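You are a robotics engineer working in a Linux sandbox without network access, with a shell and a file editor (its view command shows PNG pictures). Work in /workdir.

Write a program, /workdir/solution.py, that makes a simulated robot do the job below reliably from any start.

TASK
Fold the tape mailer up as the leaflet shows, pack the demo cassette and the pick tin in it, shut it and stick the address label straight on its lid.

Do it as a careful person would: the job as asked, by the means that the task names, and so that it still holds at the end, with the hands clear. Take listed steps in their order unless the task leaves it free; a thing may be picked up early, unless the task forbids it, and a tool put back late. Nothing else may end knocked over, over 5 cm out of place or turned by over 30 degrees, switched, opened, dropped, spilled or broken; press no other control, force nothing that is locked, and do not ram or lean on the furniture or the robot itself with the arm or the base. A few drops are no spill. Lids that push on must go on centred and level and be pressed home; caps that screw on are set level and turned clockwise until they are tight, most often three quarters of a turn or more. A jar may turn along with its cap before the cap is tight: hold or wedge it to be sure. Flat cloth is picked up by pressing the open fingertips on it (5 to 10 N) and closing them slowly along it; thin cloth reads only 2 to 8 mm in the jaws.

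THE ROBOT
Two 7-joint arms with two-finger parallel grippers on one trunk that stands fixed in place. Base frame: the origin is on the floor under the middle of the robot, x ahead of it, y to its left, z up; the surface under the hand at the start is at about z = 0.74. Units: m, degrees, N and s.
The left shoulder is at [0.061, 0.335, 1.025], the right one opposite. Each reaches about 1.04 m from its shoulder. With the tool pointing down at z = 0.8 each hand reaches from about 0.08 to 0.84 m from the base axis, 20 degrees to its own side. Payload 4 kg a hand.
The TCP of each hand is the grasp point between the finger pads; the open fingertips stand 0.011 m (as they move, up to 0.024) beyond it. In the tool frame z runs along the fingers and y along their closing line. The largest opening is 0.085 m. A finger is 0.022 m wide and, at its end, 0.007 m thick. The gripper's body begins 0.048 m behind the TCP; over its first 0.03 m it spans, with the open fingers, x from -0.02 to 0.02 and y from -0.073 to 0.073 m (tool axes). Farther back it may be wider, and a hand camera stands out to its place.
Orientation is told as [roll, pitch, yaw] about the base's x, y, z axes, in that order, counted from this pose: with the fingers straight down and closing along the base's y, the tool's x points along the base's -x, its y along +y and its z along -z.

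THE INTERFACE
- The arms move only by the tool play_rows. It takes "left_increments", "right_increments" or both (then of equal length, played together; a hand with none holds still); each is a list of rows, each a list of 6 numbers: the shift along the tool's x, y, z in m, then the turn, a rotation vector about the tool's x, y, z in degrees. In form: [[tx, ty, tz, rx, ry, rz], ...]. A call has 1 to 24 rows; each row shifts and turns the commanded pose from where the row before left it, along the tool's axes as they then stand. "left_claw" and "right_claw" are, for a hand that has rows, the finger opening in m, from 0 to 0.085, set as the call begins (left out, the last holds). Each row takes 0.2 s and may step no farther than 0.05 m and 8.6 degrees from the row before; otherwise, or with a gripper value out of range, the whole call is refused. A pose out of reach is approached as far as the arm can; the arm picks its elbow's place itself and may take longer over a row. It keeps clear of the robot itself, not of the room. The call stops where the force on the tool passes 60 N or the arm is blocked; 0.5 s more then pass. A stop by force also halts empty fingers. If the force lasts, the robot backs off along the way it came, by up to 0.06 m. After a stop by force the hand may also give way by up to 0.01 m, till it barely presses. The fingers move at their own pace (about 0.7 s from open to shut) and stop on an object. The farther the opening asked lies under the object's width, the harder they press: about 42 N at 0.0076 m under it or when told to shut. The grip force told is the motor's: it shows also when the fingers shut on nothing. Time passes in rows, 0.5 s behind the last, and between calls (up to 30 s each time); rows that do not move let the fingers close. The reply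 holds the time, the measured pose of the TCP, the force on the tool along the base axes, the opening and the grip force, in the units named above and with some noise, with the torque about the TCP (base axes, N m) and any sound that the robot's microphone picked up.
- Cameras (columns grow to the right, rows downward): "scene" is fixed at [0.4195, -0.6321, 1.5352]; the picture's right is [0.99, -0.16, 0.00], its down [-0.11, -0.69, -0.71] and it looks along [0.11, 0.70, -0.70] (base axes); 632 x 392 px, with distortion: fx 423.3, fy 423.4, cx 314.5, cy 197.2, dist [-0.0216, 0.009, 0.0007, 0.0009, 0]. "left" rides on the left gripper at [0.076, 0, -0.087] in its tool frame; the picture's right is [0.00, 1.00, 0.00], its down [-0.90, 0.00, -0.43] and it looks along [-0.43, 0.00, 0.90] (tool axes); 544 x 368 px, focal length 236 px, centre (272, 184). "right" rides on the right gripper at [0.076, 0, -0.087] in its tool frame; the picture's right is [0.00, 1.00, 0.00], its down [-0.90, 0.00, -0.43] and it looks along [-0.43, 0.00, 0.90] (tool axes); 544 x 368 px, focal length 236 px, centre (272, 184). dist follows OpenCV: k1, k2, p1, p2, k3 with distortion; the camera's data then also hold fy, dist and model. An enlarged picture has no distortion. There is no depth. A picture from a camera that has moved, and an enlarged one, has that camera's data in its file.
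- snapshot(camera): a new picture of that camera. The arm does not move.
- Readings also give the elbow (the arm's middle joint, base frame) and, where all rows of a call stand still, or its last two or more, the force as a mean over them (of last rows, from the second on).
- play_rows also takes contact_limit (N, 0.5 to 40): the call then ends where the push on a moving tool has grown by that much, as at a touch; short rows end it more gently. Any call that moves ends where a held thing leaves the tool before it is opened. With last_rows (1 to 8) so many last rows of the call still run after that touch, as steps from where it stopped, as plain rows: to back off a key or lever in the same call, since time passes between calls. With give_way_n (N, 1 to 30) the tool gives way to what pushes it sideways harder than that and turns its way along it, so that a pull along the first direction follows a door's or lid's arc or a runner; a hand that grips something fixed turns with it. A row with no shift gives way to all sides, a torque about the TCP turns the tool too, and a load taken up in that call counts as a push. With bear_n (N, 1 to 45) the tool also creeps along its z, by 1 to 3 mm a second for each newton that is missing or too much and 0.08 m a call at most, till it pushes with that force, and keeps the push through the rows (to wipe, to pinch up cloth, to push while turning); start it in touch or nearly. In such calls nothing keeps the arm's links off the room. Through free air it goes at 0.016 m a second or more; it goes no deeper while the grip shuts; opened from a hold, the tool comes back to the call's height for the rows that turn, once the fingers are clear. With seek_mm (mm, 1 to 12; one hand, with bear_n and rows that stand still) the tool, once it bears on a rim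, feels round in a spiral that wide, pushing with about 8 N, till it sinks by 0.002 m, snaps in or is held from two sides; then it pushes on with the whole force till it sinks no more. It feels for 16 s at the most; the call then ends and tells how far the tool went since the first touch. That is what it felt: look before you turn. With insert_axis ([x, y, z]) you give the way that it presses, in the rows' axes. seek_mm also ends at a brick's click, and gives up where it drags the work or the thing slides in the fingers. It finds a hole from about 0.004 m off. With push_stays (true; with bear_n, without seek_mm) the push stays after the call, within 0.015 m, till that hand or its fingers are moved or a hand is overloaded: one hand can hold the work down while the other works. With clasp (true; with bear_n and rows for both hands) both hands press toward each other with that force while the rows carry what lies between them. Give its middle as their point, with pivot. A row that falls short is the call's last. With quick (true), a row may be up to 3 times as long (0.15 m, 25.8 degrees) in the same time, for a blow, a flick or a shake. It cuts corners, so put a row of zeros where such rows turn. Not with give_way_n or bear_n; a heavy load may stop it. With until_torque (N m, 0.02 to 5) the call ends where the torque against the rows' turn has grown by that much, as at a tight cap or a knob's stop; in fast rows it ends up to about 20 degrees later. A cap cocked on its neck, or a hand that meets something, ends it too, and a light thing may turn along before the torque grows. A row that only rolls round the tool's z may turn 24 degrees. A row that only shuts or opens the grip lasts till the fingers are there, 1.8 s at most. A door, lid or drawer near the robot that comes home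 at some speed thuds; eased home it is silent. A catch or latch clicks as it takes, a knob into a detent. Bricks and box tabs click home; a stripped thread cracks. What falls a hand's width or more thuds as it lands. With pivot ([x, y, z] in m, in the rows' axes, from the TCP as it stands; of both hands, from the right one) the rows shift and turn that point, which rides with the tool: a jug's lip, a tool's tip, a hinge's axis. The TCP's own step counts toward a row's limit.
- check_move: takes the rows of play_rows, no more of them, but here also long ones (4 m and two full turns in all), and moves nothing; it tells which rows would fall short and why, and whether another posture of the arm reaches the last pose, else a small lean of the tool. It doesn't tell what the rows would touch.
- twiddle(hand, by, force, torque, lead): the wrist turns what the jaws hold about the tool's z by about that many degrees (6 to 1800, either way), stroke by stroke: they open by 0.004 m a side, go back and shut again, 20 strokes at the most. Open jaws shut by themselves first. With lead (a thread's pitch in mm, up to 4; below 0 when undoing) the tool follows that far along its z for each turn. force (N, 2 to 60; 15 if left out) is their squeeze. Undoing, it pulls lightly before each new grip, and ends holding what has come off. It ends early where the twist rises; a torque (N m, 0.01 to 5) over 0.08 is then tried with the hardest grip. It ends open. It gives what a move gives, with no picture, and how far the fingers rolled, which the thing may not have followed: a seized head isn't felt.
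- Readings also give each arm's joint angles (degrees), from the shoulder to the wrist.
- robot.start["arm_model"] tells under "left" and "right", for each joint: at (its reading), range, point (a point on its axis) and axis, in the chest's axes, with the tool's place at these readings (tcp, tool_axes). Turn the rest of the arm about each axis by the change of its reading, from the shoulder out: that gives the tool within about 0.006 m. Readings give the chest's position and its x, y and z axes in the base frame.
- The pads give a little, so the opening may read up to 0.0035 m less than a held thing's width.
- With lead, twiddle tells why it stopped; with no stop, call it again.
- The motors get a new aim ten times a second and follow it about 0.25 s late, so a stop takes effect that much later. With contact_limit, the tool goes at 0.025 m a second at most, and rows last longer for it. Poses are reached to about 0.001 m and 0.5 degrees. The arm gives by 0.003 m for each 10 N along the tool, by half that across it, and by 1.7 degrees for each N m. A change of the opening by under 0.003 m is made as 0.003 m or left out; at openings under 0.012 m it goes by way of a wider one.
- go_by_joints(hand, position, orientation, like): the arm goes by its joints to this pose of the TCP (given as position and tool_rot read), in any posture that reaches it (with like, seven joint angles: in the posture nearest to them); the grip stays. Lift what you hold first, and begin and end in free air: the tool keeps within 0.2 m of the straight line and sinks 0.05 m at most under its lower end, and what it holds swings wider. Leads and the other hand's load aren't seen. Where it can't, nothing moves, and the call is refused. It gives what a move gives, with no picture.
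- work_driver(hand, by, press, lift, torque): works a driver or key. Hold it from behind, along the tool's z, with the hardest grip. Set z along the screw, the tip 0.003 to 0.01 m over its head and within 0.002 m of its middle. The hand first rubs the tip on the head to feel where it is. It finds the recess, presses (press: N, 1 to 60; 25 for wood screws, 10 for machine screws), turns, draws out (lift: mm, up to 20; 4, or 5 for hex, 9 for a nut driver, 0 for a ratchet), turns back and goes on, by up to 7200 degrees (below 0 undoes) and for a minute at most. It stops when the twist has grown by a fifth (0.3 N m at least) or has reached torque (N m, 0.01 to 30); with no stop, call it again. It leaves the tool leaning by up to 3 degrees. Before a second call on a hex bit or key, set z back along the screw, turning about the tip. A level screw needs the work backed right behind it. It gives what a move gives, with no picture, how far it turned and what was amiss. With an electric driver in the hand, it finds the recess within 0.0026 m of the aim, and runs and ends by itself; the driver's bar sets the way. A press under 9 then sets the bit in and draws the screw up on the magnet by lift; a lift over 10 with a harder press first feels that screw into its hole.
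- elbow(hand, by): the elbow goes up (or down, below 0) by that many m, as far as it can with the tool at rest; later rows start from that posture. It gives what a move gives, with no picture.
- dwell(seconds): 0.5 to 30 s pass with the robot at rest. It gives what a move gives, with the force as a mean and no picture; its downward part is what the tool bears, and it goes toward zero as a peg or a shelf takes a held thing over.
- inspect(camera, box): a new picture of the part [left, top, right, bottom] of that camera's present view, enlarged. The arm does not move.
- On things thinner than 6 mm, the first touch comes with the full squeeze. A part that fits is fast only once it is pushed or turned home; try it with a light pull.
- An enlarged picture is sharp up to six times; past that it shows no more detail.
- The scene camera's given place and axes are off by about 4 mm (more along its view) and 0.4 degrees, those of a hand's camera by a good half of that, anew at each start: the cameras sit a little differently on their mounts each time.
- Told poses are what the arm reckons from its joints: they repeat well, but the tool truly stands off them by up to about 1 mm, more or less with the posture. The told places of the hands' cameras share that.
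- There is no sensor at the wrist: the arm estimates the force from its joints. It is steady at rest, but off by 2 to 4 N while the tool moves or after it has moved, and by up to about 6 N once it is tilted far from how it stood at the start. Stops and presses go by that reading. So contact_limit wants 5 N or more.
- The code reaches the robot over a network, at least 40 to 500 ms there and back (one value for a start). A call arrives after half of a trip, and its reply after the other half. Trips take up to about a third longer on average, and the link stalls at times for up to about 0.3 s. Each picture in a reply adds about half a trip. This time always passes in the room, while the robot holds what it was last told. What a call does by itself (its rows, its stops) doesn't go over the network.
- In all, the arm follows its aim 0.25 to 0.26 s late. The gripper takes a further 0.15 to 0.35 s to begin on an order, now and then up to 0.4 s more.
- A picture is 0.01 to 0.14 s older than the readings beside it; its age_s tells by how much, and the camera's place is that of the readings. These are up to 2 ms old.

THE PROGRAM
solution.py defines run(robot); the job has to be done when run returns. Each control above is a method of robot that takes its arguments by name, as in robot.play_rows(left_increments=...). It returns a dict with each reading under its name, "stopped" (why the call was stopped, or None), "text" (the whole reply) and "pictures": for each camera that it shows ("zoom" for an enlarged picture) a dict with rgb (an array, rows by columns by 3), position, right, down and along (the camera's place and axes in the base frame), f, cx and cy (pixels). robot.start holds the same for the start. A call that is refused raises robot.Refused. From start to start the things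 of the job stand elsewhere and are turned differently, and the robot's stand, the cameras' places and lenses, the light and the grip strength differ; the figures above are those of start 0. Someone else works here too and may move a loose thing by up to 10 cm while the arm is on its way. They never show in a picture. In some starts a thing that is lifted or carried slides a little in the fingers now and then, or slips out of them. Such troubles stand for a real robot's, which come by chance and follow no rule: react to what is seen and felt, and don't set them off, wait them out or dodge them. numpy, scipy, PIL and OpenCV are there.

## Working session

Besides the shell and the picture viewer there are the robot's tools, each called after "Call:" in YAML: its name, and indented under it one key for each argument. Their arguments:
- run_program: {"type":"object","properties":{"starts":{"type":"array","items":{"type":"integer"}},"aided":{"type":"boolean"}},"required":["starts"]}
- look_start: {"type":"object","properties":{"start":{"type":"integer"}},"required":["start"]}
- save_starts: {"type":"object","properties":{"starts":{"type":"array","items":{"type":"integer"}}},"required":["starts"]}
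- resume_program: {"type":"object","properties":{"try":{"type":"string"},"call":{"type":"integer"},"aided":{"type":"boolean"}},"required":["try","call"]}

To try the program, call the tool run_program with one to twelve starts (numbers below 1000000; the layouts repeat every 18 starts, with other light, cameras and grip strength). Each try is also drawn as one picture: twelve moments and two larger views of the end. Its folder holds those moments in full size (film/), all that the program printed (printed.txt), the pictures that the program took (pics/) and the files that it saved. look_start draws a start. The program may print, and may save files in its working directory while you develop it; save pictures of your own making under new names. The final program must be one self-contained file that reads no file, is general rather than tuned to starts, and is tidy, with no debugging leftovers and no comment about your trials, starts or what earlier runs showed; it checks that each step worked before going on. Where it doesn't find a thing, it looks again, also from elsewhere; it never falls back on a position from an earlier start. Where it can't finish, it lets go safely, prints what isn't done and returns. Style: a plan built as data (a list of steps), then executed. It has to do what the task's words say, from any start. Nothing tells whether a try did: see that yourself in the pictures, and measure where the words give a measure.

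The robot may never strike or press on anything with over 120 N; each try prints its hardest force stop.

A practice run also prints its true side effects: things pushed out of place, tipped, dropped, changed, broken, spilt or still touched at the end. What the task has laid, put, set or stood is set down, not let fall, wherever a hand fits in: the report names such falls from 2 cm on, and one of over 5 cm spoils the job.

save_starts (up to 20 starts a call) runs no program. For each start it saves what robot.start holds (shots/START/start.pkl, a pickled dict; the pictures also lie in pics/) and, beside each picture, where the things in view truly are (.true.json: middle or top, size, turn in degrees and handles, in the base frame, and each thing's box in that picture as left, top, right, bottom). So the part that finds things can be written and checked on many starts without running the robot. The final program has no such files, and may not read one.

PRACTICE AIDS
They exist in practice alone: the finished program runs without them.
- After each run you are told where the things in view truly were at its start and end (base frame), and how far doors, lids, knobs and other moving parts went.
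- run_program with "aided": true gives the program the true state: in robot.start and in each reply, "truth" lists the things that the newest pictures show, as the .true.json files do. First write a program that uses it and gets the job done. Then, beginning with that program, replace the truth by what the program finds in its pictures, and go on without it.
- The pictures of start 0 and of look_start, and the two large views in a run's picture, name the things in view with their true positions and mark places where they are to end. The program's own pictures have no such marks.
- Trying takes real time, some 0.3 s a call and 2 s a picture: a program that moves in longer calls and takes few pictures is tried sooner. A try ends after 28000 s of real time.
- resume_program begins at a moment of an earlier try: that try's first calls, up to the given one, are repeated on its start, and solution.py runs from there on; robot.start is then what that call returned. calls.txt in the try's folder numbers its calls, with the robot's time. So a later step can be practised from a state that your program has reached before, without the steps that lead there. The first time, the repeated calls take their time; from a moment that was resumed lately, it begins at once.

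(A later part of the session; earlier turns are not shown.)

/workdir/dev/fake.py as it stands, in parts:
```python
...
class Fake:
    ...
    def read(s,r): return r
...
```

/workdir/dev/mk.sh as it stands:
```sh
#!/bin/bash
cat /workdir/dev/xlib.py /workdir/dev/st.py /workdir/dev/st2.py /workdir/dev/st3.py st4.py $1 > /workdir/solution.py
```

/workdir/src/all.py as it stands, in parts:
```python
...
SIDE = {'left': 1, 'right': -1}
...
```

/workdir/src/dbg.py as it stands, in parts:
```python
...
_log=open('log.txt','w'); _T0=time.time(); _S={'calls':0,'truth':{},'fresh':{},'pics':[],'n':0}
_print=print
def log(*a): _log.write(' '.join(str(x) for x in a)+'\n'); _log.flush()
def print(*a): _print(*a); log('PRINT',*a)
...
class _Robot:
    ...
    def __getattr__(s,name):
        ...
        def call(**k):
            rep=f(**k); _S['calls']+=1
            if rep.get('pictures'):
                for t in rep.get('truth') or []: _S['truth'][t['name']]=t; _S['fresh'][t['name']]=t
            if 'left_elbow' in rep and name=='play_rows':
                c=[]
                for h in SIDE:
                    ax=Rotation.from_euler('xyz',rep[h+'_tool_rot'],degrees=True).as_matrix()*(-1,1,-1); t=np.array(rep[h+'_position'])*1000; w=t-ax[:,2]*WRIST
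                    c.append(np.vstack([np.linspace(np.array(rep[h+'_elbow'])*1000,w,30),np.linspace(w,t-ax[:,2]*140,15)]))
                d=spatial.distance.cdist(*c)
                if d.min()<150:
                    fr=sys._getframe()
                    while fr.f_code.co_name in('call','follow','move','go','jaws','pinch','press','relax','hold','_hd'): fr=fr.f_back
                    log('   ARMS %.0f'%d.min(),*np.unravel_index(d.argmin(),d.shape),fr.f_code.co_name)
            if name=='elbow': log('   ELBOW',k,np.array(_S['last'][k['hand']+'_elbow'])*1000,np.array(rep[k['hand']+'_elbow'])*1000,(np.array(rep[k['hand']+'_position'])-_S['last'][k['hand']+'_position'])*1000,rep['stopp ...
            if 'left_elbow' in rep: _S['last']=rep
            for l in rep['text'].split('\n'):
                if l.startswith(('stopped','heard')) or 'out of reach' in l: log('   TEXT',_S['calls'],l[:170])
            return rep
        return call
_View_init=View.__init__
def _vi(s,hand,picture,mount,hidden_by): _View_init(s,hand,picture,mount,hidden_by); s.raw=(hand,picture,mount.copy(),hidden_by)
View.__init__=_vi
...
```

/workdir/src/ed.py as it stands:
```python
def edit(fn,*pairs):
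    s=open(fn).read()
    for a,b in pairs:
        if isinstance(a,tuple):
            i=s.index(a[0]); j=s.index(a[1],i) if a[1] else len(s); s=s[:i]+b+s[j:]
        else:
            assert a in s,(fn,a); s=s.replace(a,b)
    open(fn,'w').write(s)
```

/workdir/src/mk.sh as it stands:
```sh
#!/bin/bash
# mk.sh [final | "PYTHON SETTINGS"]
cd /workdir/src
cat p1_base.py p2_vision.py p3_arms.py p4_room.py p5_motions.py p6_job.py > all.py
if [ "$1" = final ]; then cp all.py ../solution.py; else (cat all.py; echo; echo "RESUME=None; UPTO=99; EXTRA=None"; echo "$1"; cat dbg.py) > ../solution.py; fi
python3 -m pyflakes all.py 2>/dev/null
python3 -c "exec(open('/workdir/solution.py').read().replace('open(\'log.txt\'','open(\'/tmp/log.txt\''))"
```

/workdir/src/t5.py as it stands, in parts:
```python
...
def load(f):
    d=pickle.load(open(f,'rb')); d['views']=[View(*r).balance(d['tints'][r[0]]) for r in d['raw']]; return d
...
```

```bash
cd /workdir; python3 - <<'P'
s=open('dev/S').read()
s=s.replace("' '.join(x.replace('/?','') for x in f)+'>'; continue","' '.join(x.replace('/?','') for x in f)+'>'\n        continue")
open('dev/S','w').write(s)
P
dev/S 092 52; dev/S 092 61; dev/S 092 53 | tail -6; cat src/p2_vision.py
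```

```text
== 092_start52
0@0 find-tin 0.57  [-1.1 -1.6 0.1] 0.9 find-cassette 0.68  [-4.8 -1.1 0.1] 0.3 find-label 0.69  [0.5 -1.3 -1.1] 0.2
1@15 <front=39/38>
2@37
3@55 >[616, 60, 106] !59 left hand out of reach, approached as far as the arm can: row 8 (row 8: joint 1 at its end (1 is at the shoulder); short b !60 left hand out of reach, approached as far as the arm can: row 1 (row 1: joint 1 at its end (1 is at the shoulder); short b !61 left hand out of reach, approached as far as the arm can: row 1 (row 1: joint 1 at its end (1 is at the shoulder); short b !62 left hand out of reach, approached as far as the arm can: row 1 (row 1: joint 1 at its end (1 is at the shoulder); short b !63 left hand out of reach, approached as far as the arm can: row 1 (row 1: joint 1 at its end (1 is at the shoulder); short b !64 left hand out of reach, approached as far as the arm can: row 1 (row 1: joint 1 at its end (1 is at the shoulder); short b | PRINT lift the back wall: out of reach, approached as far as the arm can: row 1 (row 1: joint 1 at its end (1  <back=1 lid=-0 tuck=-3> >[616, 60, 106] !74 left hand out of reach, approached as far as the arm can: row 7 (row 7: joint 1 at its end (1 is at the shoulder); short b !75 left hand out of reach, approached as far as the arm can: row 1 (row 1: joint 1 at its end (1 is at the shoulder); short b | PRINT lift the back wall: out of reach, approached as far as the arm can: row 1 (row 1: joint 1 at its end (1  !77 left hand out of reach, approached as far as the arm can: row 3 (row 3: joint 1 at its end (1 is at the shoulder); short b !79 left hand out of reach, approached as far as the arm can: row 1 (row 1: joint 1 at its end (1 is at the shoulder); short b !80 left hand out of reach, approached as far as the arm can: row 1 (row 1: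 joint 1 at its end (1 is at the shoulder); short b | PRINT Gave up (out of reach, approached as far as the arm can: row 1 (row 1: joint 1 at its end (1 is at the s | END call 80 real 300
== 092_start61
0@0 find-tin 0.60  [-0.6 0.7 -1.2] -0.3 find-cassette 0.70  [6.1 0.1 -1.1] -0.4 find-label 0.74  [-0.5 -0.8 -0.4] 0.2
1@15 COST0.7 <front=38/38>
2@37 COST0.6
3@55 >[616, 84, 106] !61 left hand out of reach, approached as far as the arm can: row 9 (row 9: joint 1 at its end (1 is at the shoulder); short b | PRINT lift the back wall: out of reach, approached as far as the arm can: row 9 (row 9: joint 1 at its end (1  !63 left hand out of reach, approached as far as the arm can: row 1 (row 1: joint 1 at its end (1 is at the shoulder); short b !65 left hand out of reach, approached as far as the arm can: row 1 (row 1: joint 1 at its end (1 is at the shoulder); short b !67 left hand out of reach, approached as far as the arm can: row 1 (row 1: joint 1 at its end (1 is at the shoulder); short b !69 left hand out of reach, approached as far as the arm can: row 1 (row 1: joint 1 at its end (1 is at the shoulder); short b | PRINT Gave up (out of reach, approached as far as the arm can: row 1 (row 1: joint 1 at its end (1 is at the s | END call 69 real 314
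3@65 >[688, 12, 98] <back=33 lid=1/1 tuck=22/22>
4@103 <q0.69 lid=3/1 tuck=22/26> >[532, 72, 114] <tuck=23/26> <q0.61 lid=3/1 tuck=23/26>
5@141 >[484, 60, 90] <q0.66 > <Rwing=-3/0>
6@170 left-tool click <lid=2/-2 Louter=89/90>
7@217
8@239 >[496, 72, 74] !248 left hand out of reach, approached as far as the arm can: row 5 (row 5: joint 1 at its end (1 is at the shoulder); short  !249 left hand out of reach, approached as far as the arm can: row 1 (row 1: joint 1 at its end (1 is at the shoulder); short  | PRINT roll the right side over its ears: out of reach, approached as far as the arm can: row 1 (row 1: joint 1 !251 left hand out of reach, approached as far as the arm can: row 1 (row 1: joint 1 at its end (1 is at the shoulder); short  !253 left hand out of reach, approached as far as the arm can: row 1 (row 1: joint 1 at its end (1 is at the shoulder); short  !255 left hand out of reach, approached as far as the arm can: row 1 (row 1: joint 1, 6 at its end (1 is at the shoulder); sho !257 left hand out of reach, approached as far as the arm can: row 1 (row 1: joint 1, 6 at its end (1 is at the shoulder); sho | PRINT Gave up (out of reach, approached as far as the arm can: row 1 (row 1: joint 1 at its end (1 is at the s | END call 257 real 1003
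# --------------------------------------------------------------------------------------- vision

def sample(image, pixels):
    """The image's values at pixels (column, row); 0 outside it."""
    flat = pixels.reshape(-1, 2)
    values = ndimage.map_coordinates(image, [flat[:, 1], flat[:, 0]], order=1, mode='constant', output=np.float32)
    return values.reshape(pixels.shape[:-1])


def table_tint(views):
    """The table's colour (logs of red and green over blue): the bluest large part of its middle."""
    xs, ys = np.arange(450, 720, 5), np.arange(-300, 300, 5)
    colours = np.stack([from_above(views, [view.colours[k] * view.seen for view in views], xs, ys, TABLE_HEIGHT)
                        for k in range(3)], axis=-1).reshape(-1, 3)
    logs = np.log(colours[colours.min(axis=1) > 70])
    tints = logs[:, :2] - logs[:, 2:]
    low, high = np.percentile(tints[:, 0], [10, 35])
    return np.median(tints[(tints[:, 0] >= low) & (tints[:, 0] <= high)], axis=0)


class View:
    """One picture of a hand's camera. mount is that camera's shift and turn on its seat."""

    def __init__(self, hand, picture, mount, hidden_by):
        self.hand, self.mount = hand, mount
        self.centre = np.array(picture['position']) * 1000
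        self.axes = np.array([picture['right'], picture['down'], picture['along']])
        self.focal, self.middle = picture['f'], np.array([picture['cx'], picture['cy']]) - 0.5
        self.size = picture['rgb'].shape[:2]
        self.colours = np.moveaxis(cv2.GaussianBlur(picture['rgb'].astype(np.float32), (0, 0), 0.6) + 2, 2, 0)
        robot = ndimage.binary_dilation(self.silhouette(hidden_by), iterations=4)
        self.seen = (~robot & (self.colours.max(axis=0) > 32)).astype(np.float32)

    def balance(self, tint):
        """Tell the colours against the table's."""
        red, green, blue = self.colours / np.exp([*tint, 0]).astype(np.float32)[:, None, None]
        self.warm = np.log(red / blue) / 0.6           # 0 on the table, 1 on card and wood
        self.orange = np.log(red / green) / 0.27       # 1 on card and wood, 2 on the tin
        greyish = (np.abs(self.warm) < 0.2) & (self.seen > 0)
        usual = min(np.percentile(blue[greyish], 60), 205) if greyish.any() else 160
        self.pale = blue / usual                       # 1 on the table, over 1.2 on white paper
        self.excess = (red - blue) / usual             # 0 on the table, whatever its shade
        self.card = np.clip((self.warm - 0.55) / 0.2, -1, 1) * self.seen
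        return self

    def in_camera(self, points, mount=None):
        mount = self.mount if mount is None else mount
        local = (points - self.centre) @ self.axes.T - mount[:3]
        return local + np.cross(local, np.radians(mount[3:]))

    def project(self, points, mount=None):
        local = self.in_camera(points, mount)
        return self.middle + self.focal * local[..., :2] / np.maximum(local[..., 2:], 5)

    def silhouette(self, pieces, scale=1):
        mask = np.zeros([int(n * scale) for n in self.size], np.uint8)
        for piece in pieces:
            piece = piece[self.in_camera(piece)[:, 2] > 15]
            if len(piece) > 2:
                pixels = ((self.project(piece) + 0.5) * scale - 0.5) * 8
                cv2.fillConvexPoly(mask, cv2.convexHull(np.round(pixels).astype(np.int32)), 1, shift=3)
        return mask


def looks_like_card(view):
    return view.card


def looks_like_table(view):
    grey = (np.abs(view.warm) < 0.2) & (np.abs(view.orange) < 0.45) & (view.pale > 0.6) & (view.pale < 1.28)
    return ndimage.binary_opening(grey & (view.seen > 0), iterations=2).astype(np.float32)


def looks_orange(view):
    """More orange than card or wood; where red is washed out, than the wood in the same light."""
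    washed = (view.colours[0] > 240) & (view.warm > 0.4)
    wood = np.percentile(view.orange[washed], 25) if washed.any() else 1
    least = np.interp(view.colours[0], [215, 245], [1.3, np.clip(wood + 0.35, 0.6, 1.3)])
    return (np.clip((view.orange - least) / 0.2, -1, 1) * view.seen).astype(np.float32)


def looks_pale(view):
    return np.clip((view.pale - 1.12) / 0.08, -1, 1) * view.seen


def from_above(views, images, xs, ys, z):
    """Each view's image laid on the level grid xs by ys at height z."""
    grid = np.stack(np.meshgrid(xs, ys, [z], indexing='ij'), axis=-1)[:, :, 0]
    return np.array([sample(image, view.project(grid)) for view, image in zip(views, images)])


def mean_from_above(views, looks, xs, ys, z):
    """How each cell of a level grid looks, over the views that see it, and how many do."""
    seen = from_above(views, [view.seen for view in views], xs, ys, z).sum(axis=0)
    return from_above(views, [looks(view) for view in views], xs, ys, z).sum(axis=0) / np.maximum(seen, 1), seen


def find_flat(views, looks, outlines, heights, area, cell, yaws):
    """The best place for a flat shape that looks so while its surroundings do not: (frame, contrast)."""
    radius = int(max(np.linalg.norm(outline, axis=1).max() for outline in outlines) / cell) + 5
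    xs, ys = (np.arange(low - radius * cell, high + (radius + 1) * cell, cell) for low, high in area)
    templates = []
    for yaw in yaws:
        inside = np.zeros((2 * radius + 1,) * 2, np.uint8)
        for outline in outlines:
            corners = outline @ Frame(0, 0, 0, yaw).axes[:2, :2].T / cell + radius
            cv2.fillConvexPoly(inside, np.round(corners[:, ::-1] * 8).astype(np.int32), 1, shift=3)
        ring = ndimage.binary_dilation(inside, iterations=4) & (inside == 0)
        templates.append((inside / inside.sum() - ring / ring.sum()).astype(np.float32) / 2)
    best = (None, -np.inf)
    for z in heights:
        evidence = mean_from_above(views, looks, xs, ys, z)[0]
        for yaw, template in zip(yaws, templates):
            _, contrast, _, (j, i) = cv2.minMaxLoc(cv2.matchTemplate(evidence, template, cv2.TM_CCORR))
            if contrast > best[1]:
                best = (Frame(xs[i + radius], ys[j + radius], z, yaw), contrast)
    return best


def fit_top(views, looks, size, frame, slack=3.0):
    """Settle a rectangle of this size on the edges of what looks so: (frame, contrast)."""
    images = [cv2.GaussianBlur(looks(view), (0, 0), 0.8) for view in views]
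    points, ways = along_outline(rectangle(*size), 2.5)
    out = ways[:, ::-1] * (1, -1)
    bands = np.pad([points + out * d for d in (-3.5, -1.5, 1.5, 3.5)], ((0, 0), (0, 0), (0, 1)))

    def contrast(values):
        world = Frame(*values).points(bands)
        steps = [sample(image, view.project(world)) for view, image in zip(views, images)]
        seen = sum(sample(view.seen, view.project(world)).mean() for view in views)
        return sum(step[:2].mean() - step[2:].mean() for step in steps) / (2 * max(seen, 0.7))

    start = np.array([*frame.origin, frame.yaw])
    found = optimize.minimize(lambda v: 0.01 * ((v[2] - start[2]) / slack) ** 2 - contrast(v), start, method='Nelder-Mead',
                              options={'initial_simplex': start + np.vstack([np.zeros(4), 3 * np.eye(4)]), 'xatol': 0.1})
    return Frame(*found.x), contrast(found.x)


def plain_top(view, size, frame):
    """Where a top of any one colour lies that is expected at about this frame; None if none is there."""
    rim = np.pad(along_outline(rectangle(*np.subtract(size, 4)), 4)[0], ((0, 0), (0, 1)))
    unlike = np.linalg.norm([channel - np.median(sample(channel, view.project(frame.points(rim * 0.9))))
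                             for channel in np.log(view.colours)], axis=0)
    alike = (np.clip((0.24 - unlike) / 0.1, -1, 1) * view.seen).astype(np.float32)
    top, contrast = fit_top([view], lambda _: alike, size, frame, 0.3)
    return top if contrast > 0.3 and sample(alike, view.project(top.points(rim))).mean() > 0.4 else None


def outlined(view, size, frame):
    """The share of a rectangle's outline along which the picture shows an edge, in light or shade."""
    points, ways = along_outline(rectangle(*size), 3)
    inner, outer = (view.project(frame.points(np.pad(points + ways[:, ::-1] * (d, -d), ((0, 0), (0, 1))))) for d in (-2, 3))
    return np.mean(np.linalg.norm([sample(logs, inner) - sample(logs, outer) for logs in np.log(view.colours)], axis=0) > 0.12)


Thing = namedtuple('Thing', 'name looks size height')
TIN = Thing('pick tin', looks_orange, (58, 40), 18)
CASSETTE = Thing('cassette', looks_pale, (97, 17), 70)       # it is known by the white part of its spine
LABEL = Thing('address label', looks_pale, (80, 56), 76)     # on its feeder
BOARD = 11


def find_thing(views, thing, table, near, span):
    """The frame of a thing's top, on the table or on the wooden board: (frame, contrast)."""
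    area = [(middle - span, middle + span) for middle in near[:2]]
    heights = table + thing.height + np.array([0] if thing is LABEL else [0, BOARD])
    top = find_flat(views, thing.looks, [rectangle(*thing.size)], heights, area, 3, range(0, 180, 6))[0]
    if thing is not LABEL:
        ring = np.pad(along_outline(rectangle(*np.add(thing.size, 22)), 4)[0], ((0, 0), (0, 1)), constant_values=-thing.height)
        wooden = sum(sample(view.seen * (view.warm > 0.5), view.project(top.points(ring))).sum() for view in views)
        bare = sum(sample(looks_like_table(view), view.project(top.points(ring))).sum() for view in views)
        top.origin[2] = heights[int(wooden > bare)]
    return fit_top(views, thing.looks, thing.size, top, 3 if thing is LABEL else 0.3)


def unpack(values):
    return Frame(*values[:4]), dict(zip(HINGES, values[4:]))


def pack(frame, folds):
    return np.array([*frame.origin, frame.yaw, *(folds[name] for name in HINGES)], float)


def cover_card(views, values, options):
    """Try each option (a place in values, changes to it) and keep what covers most card and least else."""
    images = [cv2.resize(view.card, None, fx=0.5, fy=0.5, interpolation=cv2.INTER_AREA) for view in views]

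    def cover(trial):
        pieces = mailer_pieces(*unpack(trial))
        return sum(image[view.silhouette(pieces, 0.5) > 0].sum() for view, image in zip(views, images))

    for place, changes in options:
        trials = values + np.outer([0, *changes], np.arange(len(values)) == place)
        values = max(trials, key=lambda trial: cover(trial) - 0.3 * abs(trial - values)[place] - 20 * (trial != values)[place])
    return values


def match_edges(view, values, window):
    """Pair the model's outline with the card's edges: (rim points, their faces, normals, edge pixels, tried)."""
    frame, folds = unpack(values)
    points, ways, normals = mailer_rims(frame, folds)
    pixels = view.project(points)
    across = (view.project(points + ways) - pixels)[:, ::-1] * (1, -1)
    across /= np.linalg.norm(across, axis=1, keepdims=True) + 1e-9
    mask = view.silhouette(mailer_pieces(frame, folds), 4)

    def covered(at):
        return sample(mask, (at + 0.5) * 4 - 0.5) > 0.5

    across *= np.where(covered(pixels + 3.5 * across), -1, 1)[:, None]
    faces = np.sign(np.sum((view.project(points + normals) - pixels) * across, axis=1)) * CARD / 2
    pixels = view.project(points + normals * faces[:, None])
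    outer = ~covered(pixels + 0.5 * across) & ~covered(pixels + 4 * across) & covered(pixels - 3.5 * across)
    outer &= (sample(view.seen, pixels + 3 * across) > 0.9) & (sample(view.seen, pixels - 3 * across) > 0.9)
    chosen = np.flatnonzero(outer)
    offsets = np.arange(-window - 3, window + 3.1, 0.5)
    lines = pixels[chosen, None] + offsets[:, None] * across[chosen, None]
    warm, excess, seen = (sample(image, lines) for image in (view.warm, view.excess, view.seen))
    inside, outside = warm[:, :-12], warm[:, 12:]
    edge = (inside > 0.7) & (outside < 0.4) & (warm[:, 6:-6] >= 0.5) & (warm[:, 7:-5] < 0.5)
    edge &= (seen[:, :-12] > 0.9) & (seen[:, 12:] > 0.9)
    nearest = np.argmin(np.where(edge, np.abs(offsets[6:-6]), np.inf), axis=1)
    rows = np.flatnonzero(edge.any(axis=1))
    span = nearest[rows, None] + np.arange(13)
    ramp = excess[rows[:, None], span]
    ramp = np.clip((ramp - ramp[:, -1:]) / np.maximum(ramp[:, :1] - ramp[:, -1:], 0.02), 0, 1)
    found = offsets[span[:, 0]] + 0.5 * (ramp.sum(axis=1) - 0.5)
    chosen, tried = chosen[rows], len(chosen)
    return chosen, faces[chosen], across[chosen], pixels[chosen] + found[:, None] * across[chosen], tried


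def fit_mailer(views, values, spread, mounts=None):
    """Fit the model to the card's edges. Each value is held near its start by its spread; with
    mounts, the cameras' seats are fitted too. Gives the values, their doubt, and how many edges agree."""
    n, hands = len(values), list(mounts or ())
    start = np.concatenate([values] + [np.zeros(6) for _ in hands] + [np.zeros(len(views))])
    spread = np.concatenate([spread] + [[2.5] * 3 + [0.3] * 3 for _ in hands] + [np.full(len(views), 0.15)])
    now = start.copy()

    def misfit(trial, matches):
        points, _, normals = mailer_rims(*unpack(trial[:n]))
        parts = []
        for view, swell, (chosen, faces, across, edges, _) in zip(views, trial[-len(views):], matches):
            mount = trial[n + 6 * hands.index(view.hand):][:6] if hands else None
            pixels = view.project(points[chosen] + normals[chosen] * faces[:, None], mount)
            parts.append(np.sum((pixels - edges) * across, axis=1) + swell)
        return np.concatenate(parts)

    for window in (12, 8, 5, 3, 3):
        matches = [match_edges(view, now[:n], window) for view in views]
        errors = misfit(now, matches)
        slopes = np.column_stack([misfit(now + step, matches) - errors for step in np.eye(len(now)) * 0.05]) / 0.05
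        change = np.zeros(len(now))
        for _ in range(6):
            weights = 0.3 / (1 + ((errors + slopes @ change) / (window / 4)) ** 2) ** 2
            normal = slopes.T @ (slopes * weights[:, None]) + np.diag(spread ** -2.0)
            change = -np.linalg.solve(normal, slopes.T @ (weights * errors) + (now - start) / spread ** 2)
        now += change
        for k, hand in enumerate(hands):
            mounts[hand][:] = now[n + 6 * k:][:6]
    agreeing = int(np.sum(np.abs(misfit(now, matches)) < 1.2))
    return now[:n], np.sqrt(np.diag(np.linalg.inv(normal)))[:n], agreeing / max(sum(match[-1] for match in matches), 1)
```

```bash
cd /workdir; head -c 1500 runs/092_start52/calls.txt; ls runs/092_start52 | head -30; sed -n 55,62p runs/092_start52/calls.txt | cut -c1-300; python3 -c "
import pickle,numpy as np
s=pickle.load(open('shots/0/start.pkl','rb'))
np.set_printoptions(precision=3,suppress=True)
for h in ('left','right'):
  m=s['arm_model'][h]
  for k,v in m.items(): print(h,k,np.array(v).tolist())
"
```

```text
1 1.8 s play_rows
2 1.8 s snapshot
3 2.0 s snapshot
4 4.8 s play_rows
5 4.9 s snapshot
6 5.0 s snapshot
7 8.0 s play_rows
8 8.1 s snapshot
9 8.2 s snapshot
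10 10.1 s play_rows
11 10.1 s snapshot
12 10.3 s snapshot
13 13.1 s play_rows
14 13.2 s snapshot
15 13.3 s snapshot
16 22.1 s play_rows
17 23.4 s play_rows
18 24.2 s play_rows
19 27.6 s play_rows
20 27.6 s snapshot
21 27.8 s snapshot
22 29.9 s play_rows
23 30.6 s play_rows
24 31.6 s play_rows
25 33.0 s play_rows
26 35.1 s play_rows
27 36.1 s play_rows
28 38.7 s play_rows
29 40.5 s play_rows
30 41.6 s play_rows
31 42.9 s play_rows
32 47.2 s play_rows
33 47.3 s snapshot
34 47.4 s snapshot
35 48.6 s play_rows
36 48.7 s snapshot
37 48.8 s snapshot
38 54.4 s play_rows
39 55.5 s play_rows
40 56.3 s play_rows
41 59.7 s play_rows
42 59.7 s snapshot
43 59.9 s snapshot
44 61.9 s play_rows
45 64.5 s play_rows
46 69.1 s dwell
47 71.1 s play_rows
48 72.1 s play_rows
49 73.3 s play_rows
50 76.8 s play_rows
51 76.9 s snapshot
52 77.0 s snapshot
53 78.4 s play_rows
54 78.5 s snapshot
55 78.6 s snapshot
56 85.3 s play_rows
57 89.2 s play_rows
58 90.6 s play_rows
59 92.8 s play_rows
60 93.6 s play_rows
61 94.4 s play_rows
62 95.2 s play_rows
63 96.0 s play_rows
64 96.8 s play_rows
65 98.1 s play_rows
66 99.5 s play_rows
67 101.7 s play_rows
68 101.7 s snapshot
69 101.9 s snapshot
70 103.1 s play_rows
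71 103.1 s snapshot
72 103.3 s snapshot
73 107.6 s play_rows
74 109.8 s play_rows
75 110.6 s play_rows
76 111.8 s play_rows
77 112.9 s play_rocalls.txt
film
film.png
log.txt
look004.pkl
look005.pkl
look006.pkl
look007.pkl
look008.pkl
look009.pkl
pics
printed.txt
room.pkl
solution.py
state01.pkl
state02.pkl
state03.pkl
55 78.6 s snapshot
56 85.3 s play_rows
57 89.2 s play_rows
58 90.6 s play_rows
59 92.8 s play_rows
60 93.6 s play_rows
61 94.4 s play_rows
62 95.2 s play_rows
left at [6.45, 37.4, 44.57, 74.81, -25.85, 77.89, -142.64]
left range [[-175.0, 175.0], [-126.0, 126.0], [-175.0, 175.0], [2.0, 145.0], [-175.0, 175.0], [-117.0, 117.0], [-175.0, 175.0]]
left point [[0.06, 0.33, -0.1284], [0.0606, 0.3353, 0.0], [0.1883, 0.3273, 0.1671], [0.3183, 0.3081, 0.3315], [0.4833, 0.4269, 0.2852], [0.5657, 0.4897, 0.263], [0.5658, 0.4895, 0.0955]]
left axis [[0.0, 0.0, -1.0], [0.1123, 0.9937, 0.0], [0.6036, -0.0682, 0.7944], [-0.4739, 0.7705, 0.4263], [0.7769, 0.5937, -0.2094], [-0.6072, 0.7945, -0.0002], [0.0004, 0.0001, -1.0]]
left slides [False, False, False, False, False, False, False]
left tcp [0.5659, 0.4895, -0.0465]
left tool_axes [[-1.0, -0.0006, -0.0004], [-0.0006, 1.0, 0.0001], [0.0004, 0.0001, -1.0]]
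right at [34.41, 30.33, -6.02, 78.6, 3.2, 71.26, 139.36]
right range [[-175.0, 175.0], [-126.0, 126.0], [-175.0, 175.0], [2.0, 145.0], [-175.0, 175.0], [-117.0, 117.0], [-175.0, 175.0]]
right point [[0.06, -0.33, -0.1284], [0.063, -0.3344, 0.0], [0.1543, -0.2797, 0.1816], [0.2379, -0.2147, 0.3635], [0.3836, -0.0813, 0.2968], [0.4596, -0.0158, 0.2627], [0.4594, -0.0157, 0.0953]]
right axis [[0.0, 0.0, 1.0], [-0.5651, 0.825, 0.0], [-0.4166, -0.2854, -0.8631], [-0.6367, 0.7693, 0.053], [-0.7185, -0.6167, 0.3216], [-0.6513, 0.7588, 0.0002], [0.0004, 0.0002, 1.0]]
right slides [False, False, False, False, False, False, False]
right tcp [0.4593, -0.0157, -0.0468]
right tool_axes [[-1.0, 0.0, 0.0004], [0.0, 1.0, -0.0002], [-0.0004, -0.0002, -1.0]]
```

```bash
cd /workdir/src; python3 - <<'P'
from ed import edit
edit('dbg.py',("            if 'left_elbow' in rep: _S['last']=rep\n","""            if 'left_elbow' in rep: _S['last']=rep
            if 'left_elbow' in rep and name!='snapshot':
                fr=sys._getframe()
                while fr.f_code.co_name in('call','follow','move','go','jaws','pinch','press','relax','hold','_hd'): fr=fr.f_back
                _jl.write('%d %s %s %s\\n'%(_S['calls'],name,fr.f_code.co_name,' '.join('%.0f'%v for h in SIDE for v in [*rep[h+'_joint angles'],*np.array(rep[h+'_elbow'])*1000,*np.array(rep[h+'_position'])*1000]))); _jl.flush()
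"""),("_print=print\n","_print=print; _jl=open('joints.txt','w')\n"))
P
sed -i "s#replace('open(\\\\'log.txt\\\\'','open(\\\\'/tmp/log.txt\\\\''))#replace('open(\\\\'log.txt\\\\'','open(\\\\'/tmp/log.txt\\\\'').replace('open(\\\\'joints.txt','open(\\\\'/tmp/joints.txt'))#" mk.sh; tail -1 mk.sh; ./mk.sh "UPTO=3"; ls /workdir/src/joints.txt; cd ..; dev/S 092 46; dev/S 092 60
```

```text
python3 -c "exec(open('/workdir/solution.py').read().replace('open(\'log.txt\'','open(\'/tmp/log.txt\'').replace('open(\'joints.txt','open(\'/tmp/joints.txt'))"
== 092_start46
0@0 find-tin 0.31  [2.8 2. 0.2] -1.0 find-cassette 0.45  [5. -1. 0.2] -0.8 find-label 0.69  [-0.4 0.2 -0.] 0.1
1@15 <front=36/38>
2@37
3@55 >[736, -84, 90] | PRINT lift the back wall: the mailer could not be slid into place <front=72 back=0/-0 lid=-0/0 tuck=-0/0> >[736, -84, 90] <front=72/71> <front=72/72> <front=72> | PRINT lift the back wall: the mailer could not be slid into place <front=71 back=-0/-0 lid=0/0 tuck=-0/0> >[736, -84, 90] <front=72/72> <front=71> <front=71> <front=72> | PRINT lift the back wall: the mailer could not be slid into place <front=71 back=-0/-0 lid=1/0 tuck=-0/0> | PRINT Gave up (it did not work in 3 attempts). Not done: lift the back wall; stand the back wall up; turn the  | END call 170 real 814
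== 092_start60
0@0 find-tin 0.51  [0.1 -2.3 -0.] -0.6 find-cassette 0.53  [-4.5 -1.5 0.] -0.1 find-label 0.70  [0.9 0. -0.2] -0.3
1@15 COST1.5 <front=40/38>
2@37 COST1.5
3@55 >[676, 84, 98] COST1.9 <back=35 lid=-1/1 tuck=23/21>
4@94 >[520, 84, 122] <back=34> <lid=2/1 tuck=26/25>
5@117 >[472, 12, 90]
6@146 left-tool click <Louter=90/90>
7@193 >[484, 120, 90] | ELBOW {'hand': 'left', 'by': 0.15} [385.1 222.9 1270.2] [385.1 222.9 1270.2] [0. 0. 0.] None !204 left hand out of reach, approached as far as the arm can: row 1
8@224 >[496, 84, 74] left-tool click <Router=92/90>
9@279 find-cassette 0.41  [8. -1.1 1.] -1.0
10@298 find-tin 0.70  [2.2 -1.6 1.] 0.6
11@315 | ELBOW {'hand': 'right', 'by': 0.15} [319. -90. 1254.] [328.2 -107.2 1261.1] [0.1 -0.2 0.] None !318 right hand out of reach, approached as far as the arm can: row 1 <Lwing=76/84>
12@334 >[508, 48, 106] <Lwing=76/84> | ELBOW {'hand': 'left', 'by': 0.15} [353. 201.9 1298.] [353. 201.9 1298.] [0. 0. 0.] None !345 left hand out of reach, approached as far as the arm can: row 1 <Lwing=77/84 Rwing=89/83>
13@361 click <tuck=63/64 Lwing=78/84 Rwing=89/83>
14@379 left-tool <lid=89 tuck=88 Lwing=78/89>
15@407 find-label 0.88  [0.4 -0.3 1.1] -0.2 <Lwing=78/89> | PRINT The mailer is folded, packed, shut and labelled. | END call 435 real 1610ls: cannot access '/workdir/src/joints.txt': No such file or directory
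```

Call:
run_program:
  starts: [52,61,53]
  aided: true

```text
start 52: the program ran to its end; ended at 121 s after 90 calls; force stops 0; side effects: none; picture: runs/093_start52/film.png
truly, at the start (base frame, m): tape mailer middle [0.485, 0.114, 0.741], turned -74.0 degrees; demo cassette middle [0.481, 0.403, 0.786], turned -78.0 degrees; tape mailer inside top [0.488, 0.115, 0.743], turned -74.0 degrees; pick tin middle [0.413, 0.388, 0.76], turned -78.0 degrees; address label middle [0.495, -0.24, 0.816], turned -123.0 degrees; tape mailer right front ear middle [0.439, -0.003, 0.741], turned to -0.0 degrees (shut 90.0, open 0.0); tape mailer right wall top middle [0.523, -0.022, 0.741], turned to -0.0 degrees (shut 90.0, open 0.0); tape mailer right inner wall middle [0.531, -0.051, 0.741], turned to -0.0 degrees (shut 90.0, open 0.0); tape mailer right outer wall middle [0.514, 0.007, 0.741], turned to -0.0 degrees (shut 90.0, open 0.0); tape mailer front wall middle [0.411, 0.094, 0.741], turned to 0.0 degrees (shut 90.0, open 0.0); tape mailer right back ear middle [0.584, 0.037, 0.741], turned to 0.0 degrees (shut 90.0, open 0.0); label feeder middle [0.541, -0.27, 0.777], turned -123.0 degrees; order board middle [0.452, 0.396, 0.751], turned -78.0 degrees; tape mailer back wall middle [0.558, 0.135, 0.741], turned to -0.0 degrees (shut 90.0, open 0.0); tape mailer left inner wall middle [0.438, 0.28, 0.741], turned to -0.0 degrees (shut 90.0, open 0.0); tape mailer right lid wing middle [0.655, 0.067, 0.741], turned to 0.0 degrees (shut 90.0, open 0.0)
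truly, at the end (base frame, m): tape mailer middle [0.53, 0.054, 0.742], turned -44.0 degrees; demo cassette middle [0.481, 0.403, 0.786], turned -78.0 degrees; tape mailer inside top [0.532, 0.057, 0.743], turned -44.0 degrees; pick tin middle [0.413, 0.388, 0.76], turned -78.0 degrees; address label middle [0.495, -0.24, 0.816], turned -123.0 degrees; tape mailer left inner wall middle [0.407, 0.175, 0.742], turned to -0.0 degrees (shut 90.0, open 0.0); tape mailer left wall top middle [0.428, 0.154, 0.742], turned to -0.0 degrees (shut 90.0, open 0.0); tape mailer left back ear middle [0.51, 0.179, 0.742], turned to 0.0 degrees (shut 90.0, open 0.0); tape mailer front wall middle [0.493, 0.018, 0.769], turned to 84.1 degrees (shut 90.0, open 0.0); tape mailer right front ear middle [0.562, -0.056, 0.768], turned to -11.5 degrees (shut 90.0, open 0.0); tape mailer left front ear middle [0.419, 0.085, 0.768], turned to -11.5 degrees (shut 90.0, open 0.0); tape mailer left outer wall middle [0.45, 0.132, 0.742], turned to 0.0 degrees (shut 90.0, open 0.0); tape mailer left lid wing middle [0.57, 0.227, 0.742], turned to 0.1 degrees (shut 90.0, open 0.0); label feeder middle [0.541, -0.27, 0.777], turned -123.0 degrees; order board middle [0.452, 0.396, 0.751], turned -78.0 degrees; tape mailer back wall middle [0.583, 0.109, 0.741], turned to 0.3 degrees (shut 90.0, open 0.0)
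truly, parts that move: tape mailer right front ear turns from 90 (shut) to 0 (open) degrees: -0 at the start, -27.9 to -0 on the way, -11.5 at the end; tape mailer right wall top turns from 90 (shut) to 0 (open) degrees: -0 at the start, -0 to -0 on the way, 0 at the end; tape mailer right inner wall turns from 90 (shut) to 0 (open) degrees: -0 at the start, -0 to -0 on the way, -0 at the end; tape mailer right outer wall turns from 90 (shut) to 0 (open) degrees: -0 at the start, -0 to 0.1 on the way, 0.1 at the end; tape mailer front wall turns from 90 (shut) to 0 (open) degrees: 0 at the start, 0 to 146.8 on the way, 84.1 at the end; tape mailer right back ear turns from 90 (shut) to 0 (open) degrees: 0 at the start, 0 to 0.2 on the way, 0.2 at the end; tape mailer back wall turns from 90 (shut) to 0 (open) degrees: -0 at the start, -0 to 0.4 on the way, 0.3 at the end; tape mailer left inner wall turns from 90 (shut) to 0 (open) degrees: -0 at the start, -0 to -0 on the way, -0 at the end
lift the back wall: out of reach, approached as far as the arm can: row 1 (row 1: joint 1 at its end (1 is at the shoulder); short by 0.02 m and 6.0 degrees)
lift the back wall: out of reach, approached as far as the arm can: row 1 (row 1: joint 1 at its end (1 is at the shoulder); short by 0.041 m and 2.0 degrees)
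lift the back wall: out of reach, approached as far as the arm can: row 1 (row 1: joint 1 at its end (1 is at the shoulder); short by 0.04 m and 3.0 degrees)
Gave up (it did not work in 3 attempts). Not done: lift the back wall; stand the back wall up; turn the left ears in; roll the left side over its ears; turn the right ears in; roll the right side over its ears; pack the cassette; pack the pick tin; turn the left wing in; turn the right wing in; bend the tuck flap; shut the lid; stick the label on

start 61: the program ran to its end; ended at 159 s after 94 calls; force stops 0; side effects: none; picture: runs/093_start61/film.png
truly, at the start (base frame, m): tape mailer middle [0.492, 0.166, 0.742], turned -120.0 degrees; demo cassette middle [0.459, 0.407, 0.786], turned 100.0 degrees; tape mailer inside top [0.495, 0.164, 0.743], turned -120.0 degrees; pick tin middle [0.528, 0.419, 0.76], turned 100.0 degrees; address label middle [0.499, -0.192, 0.816], turned -114.0 degrees; tape mailer right inner wall middle [0.406, 0.017, 0.742], turned to -0.0 degrees (shut 90.0, open 0.0); tape mailer right wall top middle [0.421, 0.043, 0.742], turned to -0.0 degrees (shut 90.0, open 0.0); tape mailer right outer wall middle [0.436, 0.069, 0.742], turned to -0.0 degrees (shut 90.0, open 0.0); order board middle [0.488, 0.412, 0.752], turned 100.0 degrees; tape mailer right front ear middle [0.376, 0.116, 0.742], turned to 0.0 degrees (shut 90.0, open 0.0); tape mailer right back ear middle [0.506, 0.04, 0.742], turned to -0.0 degrees (shut 90.0, open 0.0); tape mailer left front ear middle [0.478, 0.291, 0.742], turned to -0.0 degrees (shut 90.0, open 0.0); tape mailer left inner wall middle [0.578, 0.314, 0.742], turned to -0.0 degrees (shut 90.0, open 0.0);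 tape mailer left wall top middle [0.563, 0.288, 0.742], turned to -0.0 degrees (shut 90.0, open 0.0); tape mailer left outer wall middle [0.548, 0.262, 0.742], turned to -0.0 degrees (shut 90.0, open 0.0); tape mailer right lid wing middle [0.577, 0.01, 0.742], turned to -0.0 degrees (shut 90.0, open 0.0)
truly, at the end (base frame, m): tape mailer middle [0.616, 0.094, 0.741], turned 107.0 degrees; demo cassette middle [0.459, 0.407, 0.786], turned 100.0 degrees; tape mailer inside top [0.612, 0.093, 0.743], turned 107.0 degrees; pick tin middle [0.528, 0.419, 0.76], turned 100.0 degrees; address label middle [0.499, -0.192, 0.816], turned -114.0 degrees; tape mailer left lid wing middle [0.513, -0.033, 0.798], turned to 0.1 degrees (shut 90.0, open 0.0); tape mailer right lid wing middle [0.461, 0.143, 0.798], turned to 0.3 degrees (shut 90.0, open 0.0); tape mailer left back ear middle [0.577, -0.023, 0.756], turned to 0.2 degrees (shut 90.0, open 0.0); tape mailer right back ear middle [0.519, 0.17, 0.756], turned to 0.2 degrees (shut 90.0, open 0.0); tape mailer tuck flap middle [0.437, 0.04, 0.844], turned to 21.7 degrees (shut 90.0, open 0.0); label feeder middle [0.549, -0.215, 0.777], turned -114.0 degrees; tape mailer lid middle [0.487, 0.055, 0.798], turned to 0.7 degrees (shut 90.0, open 0.0); tape mailer right inner wall middle [0.567, 0.259, 0.742], turned to -0.0 degrees (shut 90.0, open 0.0); tape mailer right wall top middle [0.575, 0.23, 0.742], turned to 1.3 degrees (shut 90.0, open 0.0); tape mailer left inner wall middle [0.665, -0.071, 0.742], turned to -0.0 degrees (shut 90.0, open 0.0); tape mailer left wall top middle [0.657, -0.042, 0.742], turned to -0.0 degrees (shut 90.0, open 0.0)
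truly, parts that move: tape mailer right inner wall turns from 90 (shut) to 0 (open) degrees: -0 at the start, -0 to -0 on the way, -0 at the end; tape mailer right wall top turns from 90 (shut) to 0 (open) degrees: -0 at the start, -0 to 1.4 on the way, 1.3 at the end; tape mailer right outer wall turns from 90 (shut) to 0 (open) degrees: -0 at the start, -0.1 to 0.2 on the way, -0 at the end; tape mailer right front ear turns from 90 (shut) to 0 (open) degrees: 0 at the start, -28.5 to 0 on the way, -11.9 at the end; tape mailer right back ear turns from 90 (shut) to 0 (open) degrees: -0 at the start, -0 to 0.2 on the way, 0.2 at the end; tape mailer left front ear turns from 90 (shut) to 0 (open) degrees: -0 at the start, -28.5 to -0 on the way, -11.9 at the end; tape mailer left inner wall turns from 90 (shut) to 0 (open) degrees: -0 at the start, -0 to -0 on the way, -0 at the end; tape mailer left wall top turns from 90 (shut) to 0 (open) degrees: -0 at the start, -0.1 to -0 on the way, -0 at the end
Gave up (practice stop). Not done: stand the back wall up; turn the left ears in; roll the left side over its ears; turn the right ears in; roll the right side over its ears; pack the cassette; pack the pick tin; turn the left wing in; turn the right wing in; bend the tuck flap; shut the lid; stick the label on

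start 53: the program ran to its end; ended at 136 s after 98 calls; force stops 0; side effects: none; picture: runs/093_start53/film.png
truly, at the start (base frame, m): tape mailer middle [0.556, 0.011, 0.741], turned 23.0 degrees; demo cassette middle [0.615, 0.411, 0.786], turned -90.0 degrees; tape mailer inside top [0.555, 0.014, 0.743], turned 23.0 degrees; pick tin middle [0.545, 0.41, 0.76], turned -90.0 degrees; address label middle [0.57, -0.276, 0.816], turned -115.0 degrees; tape mailer tuck flap middle [0.468, 0.215, 0.741], turned to -0.0 degrees (shut 90.0, open 0.0); tape mailer left front ear middle [0.493, -0.098, 0.741], turned to -0.0 degrees (shut 90.0, open 0.0); tape mailer left wall top middle [0.426, -0.045, 0.741], turned to -0.0 degrees (shut 90.0, open 0.0); tape mailer left inner wall middle [0.398, -0.057, 0.741], turned to -0.0 degrees (shut 90.0, open 0.0); tape mailer left outer wall middle [0.454, -0.033, 0.741], turned to -0.0 degrees (shut 90.0, open 0.0); tape mailer lid middle [0.496, 0.15, 0.741], turned to -0.0 degrees (shut 90.0, open 0.0); tape mailer right lid wing middle [0.58, 0.186, 0.741], turned to 0.0 degrees (shut 90.0, open 0.0); tape mailer left lid wing middle [0.412, 0.114, 0.741], turned to 0.0 degrees (shut 90.0, open 0.0); tape mailer left back ear middle [0.434, 0.04, 0.741], turned to 0.0 degrees (shut 90.0, open 0.0); tape mailer front wall middle [0.586, -0.059, 0.741], turned to 0.0 degrees (shut 90.0, open 0.0); order board middle [0.585, 0.41, 0.751], turned -90.0 degrees
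truly, at the end (base frame, m): tape mailer middle [0.69, 0.013, 0.742], turned 99.0 degrees; demo cassette middle [0.615, 0.411, 0.786], turned -90.0 degrees; tape mailer inside top [0.686, 0.012, 0.743], turned 99.0 degrees; pick tin middle [0.545, 0.41, 0.76], turned -90.0 degrees; address label middle [0.57, -0.276, 0.816], turned -115.0 degrees; tape mailer left lid wing middle [0.571, -0.099, 0.798], turned to 0.1 degrees (shut 90.0, open 0.0); tape mailer right lid wing middle [0.543, 0.082, 0.798], turned to 0.5 degrees (shut 90.0, open 0.0); tape mailer left back ear middle [0.636, -0.098, 0.756], turned to 0.0 degrees (shut 90.0, open 0.0); tape mailer right back ear middle [0.605, 0.101, 0.756], turned to 0.5 degrees (shut 90.0, open 0.0); tape mailer tuck flap middle [0.505, -0.017, 0.844], turned to 21.5 degrees (shut 90.0, open 0.0); tape mailer lid middle [0.557, -0.008, 0.798], turned to 0.7 degrees (shut 90.0, open 0.0); label feeder middle [0.62, -0.299, 0.777], turned -115.0 degrees; tape mailer right inner wall middle [0.663, 0.182, 0.742], turned to -0.0 degrees (shut 90.0, open 0.0); tape mailer right wall top middle [0.668, 0.153, 0.742], turned to 1.3 degrees (shut 90.0, open 0.0); tape mailer left inner wall middle [0.717, -0.157, 0.742], turned to -0.0 degrees (shut 90.0, open 0.0); tape mailer left wall top middle [0.712, -0.128, 0.742], turned to -0.0 degrees (shut 90.0, open 0.0)
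truly, parts that move: tape mailer tuck flap turns from 90 (shut) to 0 (open) degrees: -0 at the start, -0 to 79 on the way, 21.5 at the end; tape mailer left front ear turns from 90 (shut) to 0 (open) degrees: -0 at the start, -22.6 to -0 on the way, -7.7 at the end; tape mailer left wall top turns from 90 (shut) to 0 (open) degrees: -0 at the start, -0 to -0 on the way, -0 at the end; tape mailer left inner wall turns from 90 (shut) to 0 (open) degrees: -0 at the start, -0 to -0 on the way, -0 at the end; tape mailer left outer wall turns from 90 (shut) to 0 (open) degrees: -0 at the start, -0 to -0 on the way, 0 at the end; tape mailer lid turns from 90 (shut) to 0 (open) degrees: -0 at the start, -0 to 4.5 on the way, 0.7 at the end; tape mailer right lid wing turns from 90 (shut) to 0 (open) degrees: 0 at the start, 0 to 0.5 on the way, 0.5 at the end; tape mailer left lid wing turns from 90 (shut) to 0 (open) degrees: 0 at the start, 0 to 0.1 on the way, 0.1 at the end
Gave up (practice stop). Not done: stand the back wall up; turn the left ears in; roll the left side over its ears; turn the right ears in; roll the right side over its ears; pack the cassette; pack the pick tin; turn the left wing in; turn the right wing in; bend the tuck flap; shut the lid; stick the label on
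```

```bash
cd /workdir; cat > dev/J <<'P'
#!/usr/bin/env python3
# J run [from [to]]: joint log, only lines where a hand's joints changed
import sys
last={}
a=int(sys.argv[2]) if len(sys.argv)>2 else 0; b=int(sys.argv[3]) if len(sys.argv)>3 else 9999
hands=sys.argv[4] if len(sys.argv)>4 else 'LR'
for l in open('/workdir/runs/%s/joints.txt'%sys.argv[1]):
    w=l.split(); v=list(map(int,w[3:])); o=''
    for h,p in (('L',v[:13]),('R',v[13:])):
        if h in hands and (h not in last or max(abs(x-y) for x,y in zip(p[:7],last[h][:7]))>12):
            last[h]=p; o+=' %s q%s e%s t%s'%(h,*(' '.join(map(str,z)) for z in (p[:7],p[7:10],p[10:])))
    if o and a<=int(w[0])<=b: print(w[0],w[2][:10],o)
P
chmod +x dev/J; dev/J 093_start52 0 66 L; echo; dev/J 093_start61 0 70 L
```

```text
1 views_from  L q132 -30 83 95 30 90 121 e205 475 1392 t399 230 1084
4 views_from  L q148 -19 113 88 18 84 54 e181 389 1424 t431 201 1084
7 views_from  L q161 -19 125 85 16 84 -36 e190 360 1424 t440 170 1084
10 views_from  L q137 -18 127 92 20 54 -14 e160 401 1427 t590 330 1082
13 views_from  L q125 -35 119 103 2 58 -2 e207 514 1373 t475 276 960
16 hold_down  L q159 -60 144 93 -8 49 -62 e405 447 1237 t492 129 775
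32 views_from  L q124 -38 115 102 6 58 -6 e212 532 1362 t477 276 961
35 views_from  L q110 -30 106 116 1 54 -2 e143 519 1392 t397 275 961
38 hold_down  L q159 -62 145 86 -8 54 -63 e412 445 1225 t525 138 777
50 views_from  L q125 -37 116 102 5 58 -5 e213 525 1365 t478 275 961
53 views_from  L q110 -30 107 116 1 54 -1 e143 517 1393 t398 275 961
57 take  L q173 -48 129 111 52 47 1 e370 350 1310 t433 124 790
59 slide  L q175 -80 92 94 80 88 -44 e472 352 1107 t476 37 791
63 views_from  L q124 -76 68 103 54 85 -55 e295 661 1134 t476 278 962
66 views_from  L q117 -75 63 116 50 82 -62 e254 686 1138 t398 276 961

1 views_from  L q133 -32 81 95 32 91 119 e215 483 1385 t400 230 1084
4 views_from  L q147 -19 112 89 18 84 54 e179 391 1424 t430 201 1084
7 views_from  L q161 -20 124 85 16 85 -37 e194 361 1423 t440 169 1084
10 views_from  L q136 -18 126 92 21 53 -15 e159 403 1427 t590 332 1082
13 views_from  L q121 -38 119 99 5 63 1 e201 540 1362 t480 326 962
19 hover  L q134 -38 99 124 52 50 55 e245 502 1361 t418 237 895
22 pry  L q146 -44 119 131 72 37 39 e307 476 1332 t416 238 804
29 pry_front_  L q134 -36 100 125 50 48 57 e239 496 1368 t416 238 895
32 views_from  L q121 -37 121 99 4 63 2 e203 535 1364 t482 328 961
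35 views_from  L q108 -29 114 113 -2 59 9 e134 518 1394 t401 326 961
41 hover  L q130 -39 100 122 52 50 62 e237 519 1356 t437 269 894
44 crease_fro  L q141 -44 128 138 98 26 25 e296 501 1329 t413 283 776
45 crease_fro  L q150 -51 121 116 70 41 49 e348 481 1292 t507 230 792
47 crease_fro  L q129 -38 102 125 55 43 60 e228 517 1362 t449 262 892
50 views_from  L q122 -36 121 99 3 62 3 e202 531 1366 t483 327 961
53 views_from  L q108 -29 114 113 -1 59 9 e135 518 1394 t402 327 961
57 take  L q170 -44 135 114 47 42 -124 e350 365 1328 t437 168 790
59 slide  L q170 -73 110 67 66 79 17 e457 385 1153 t647 140 790
61 slide  L q175 -70 98 47 70 98 32 e453 349 1175 t682 139 914
62 views_from  L q129 -61 88 95 46 65 -56 e297 608 1234 t561 248 961
65 hold_down  L q143 -72 114 121 68 21 -77 e387 560 1157 t448 86 774
```

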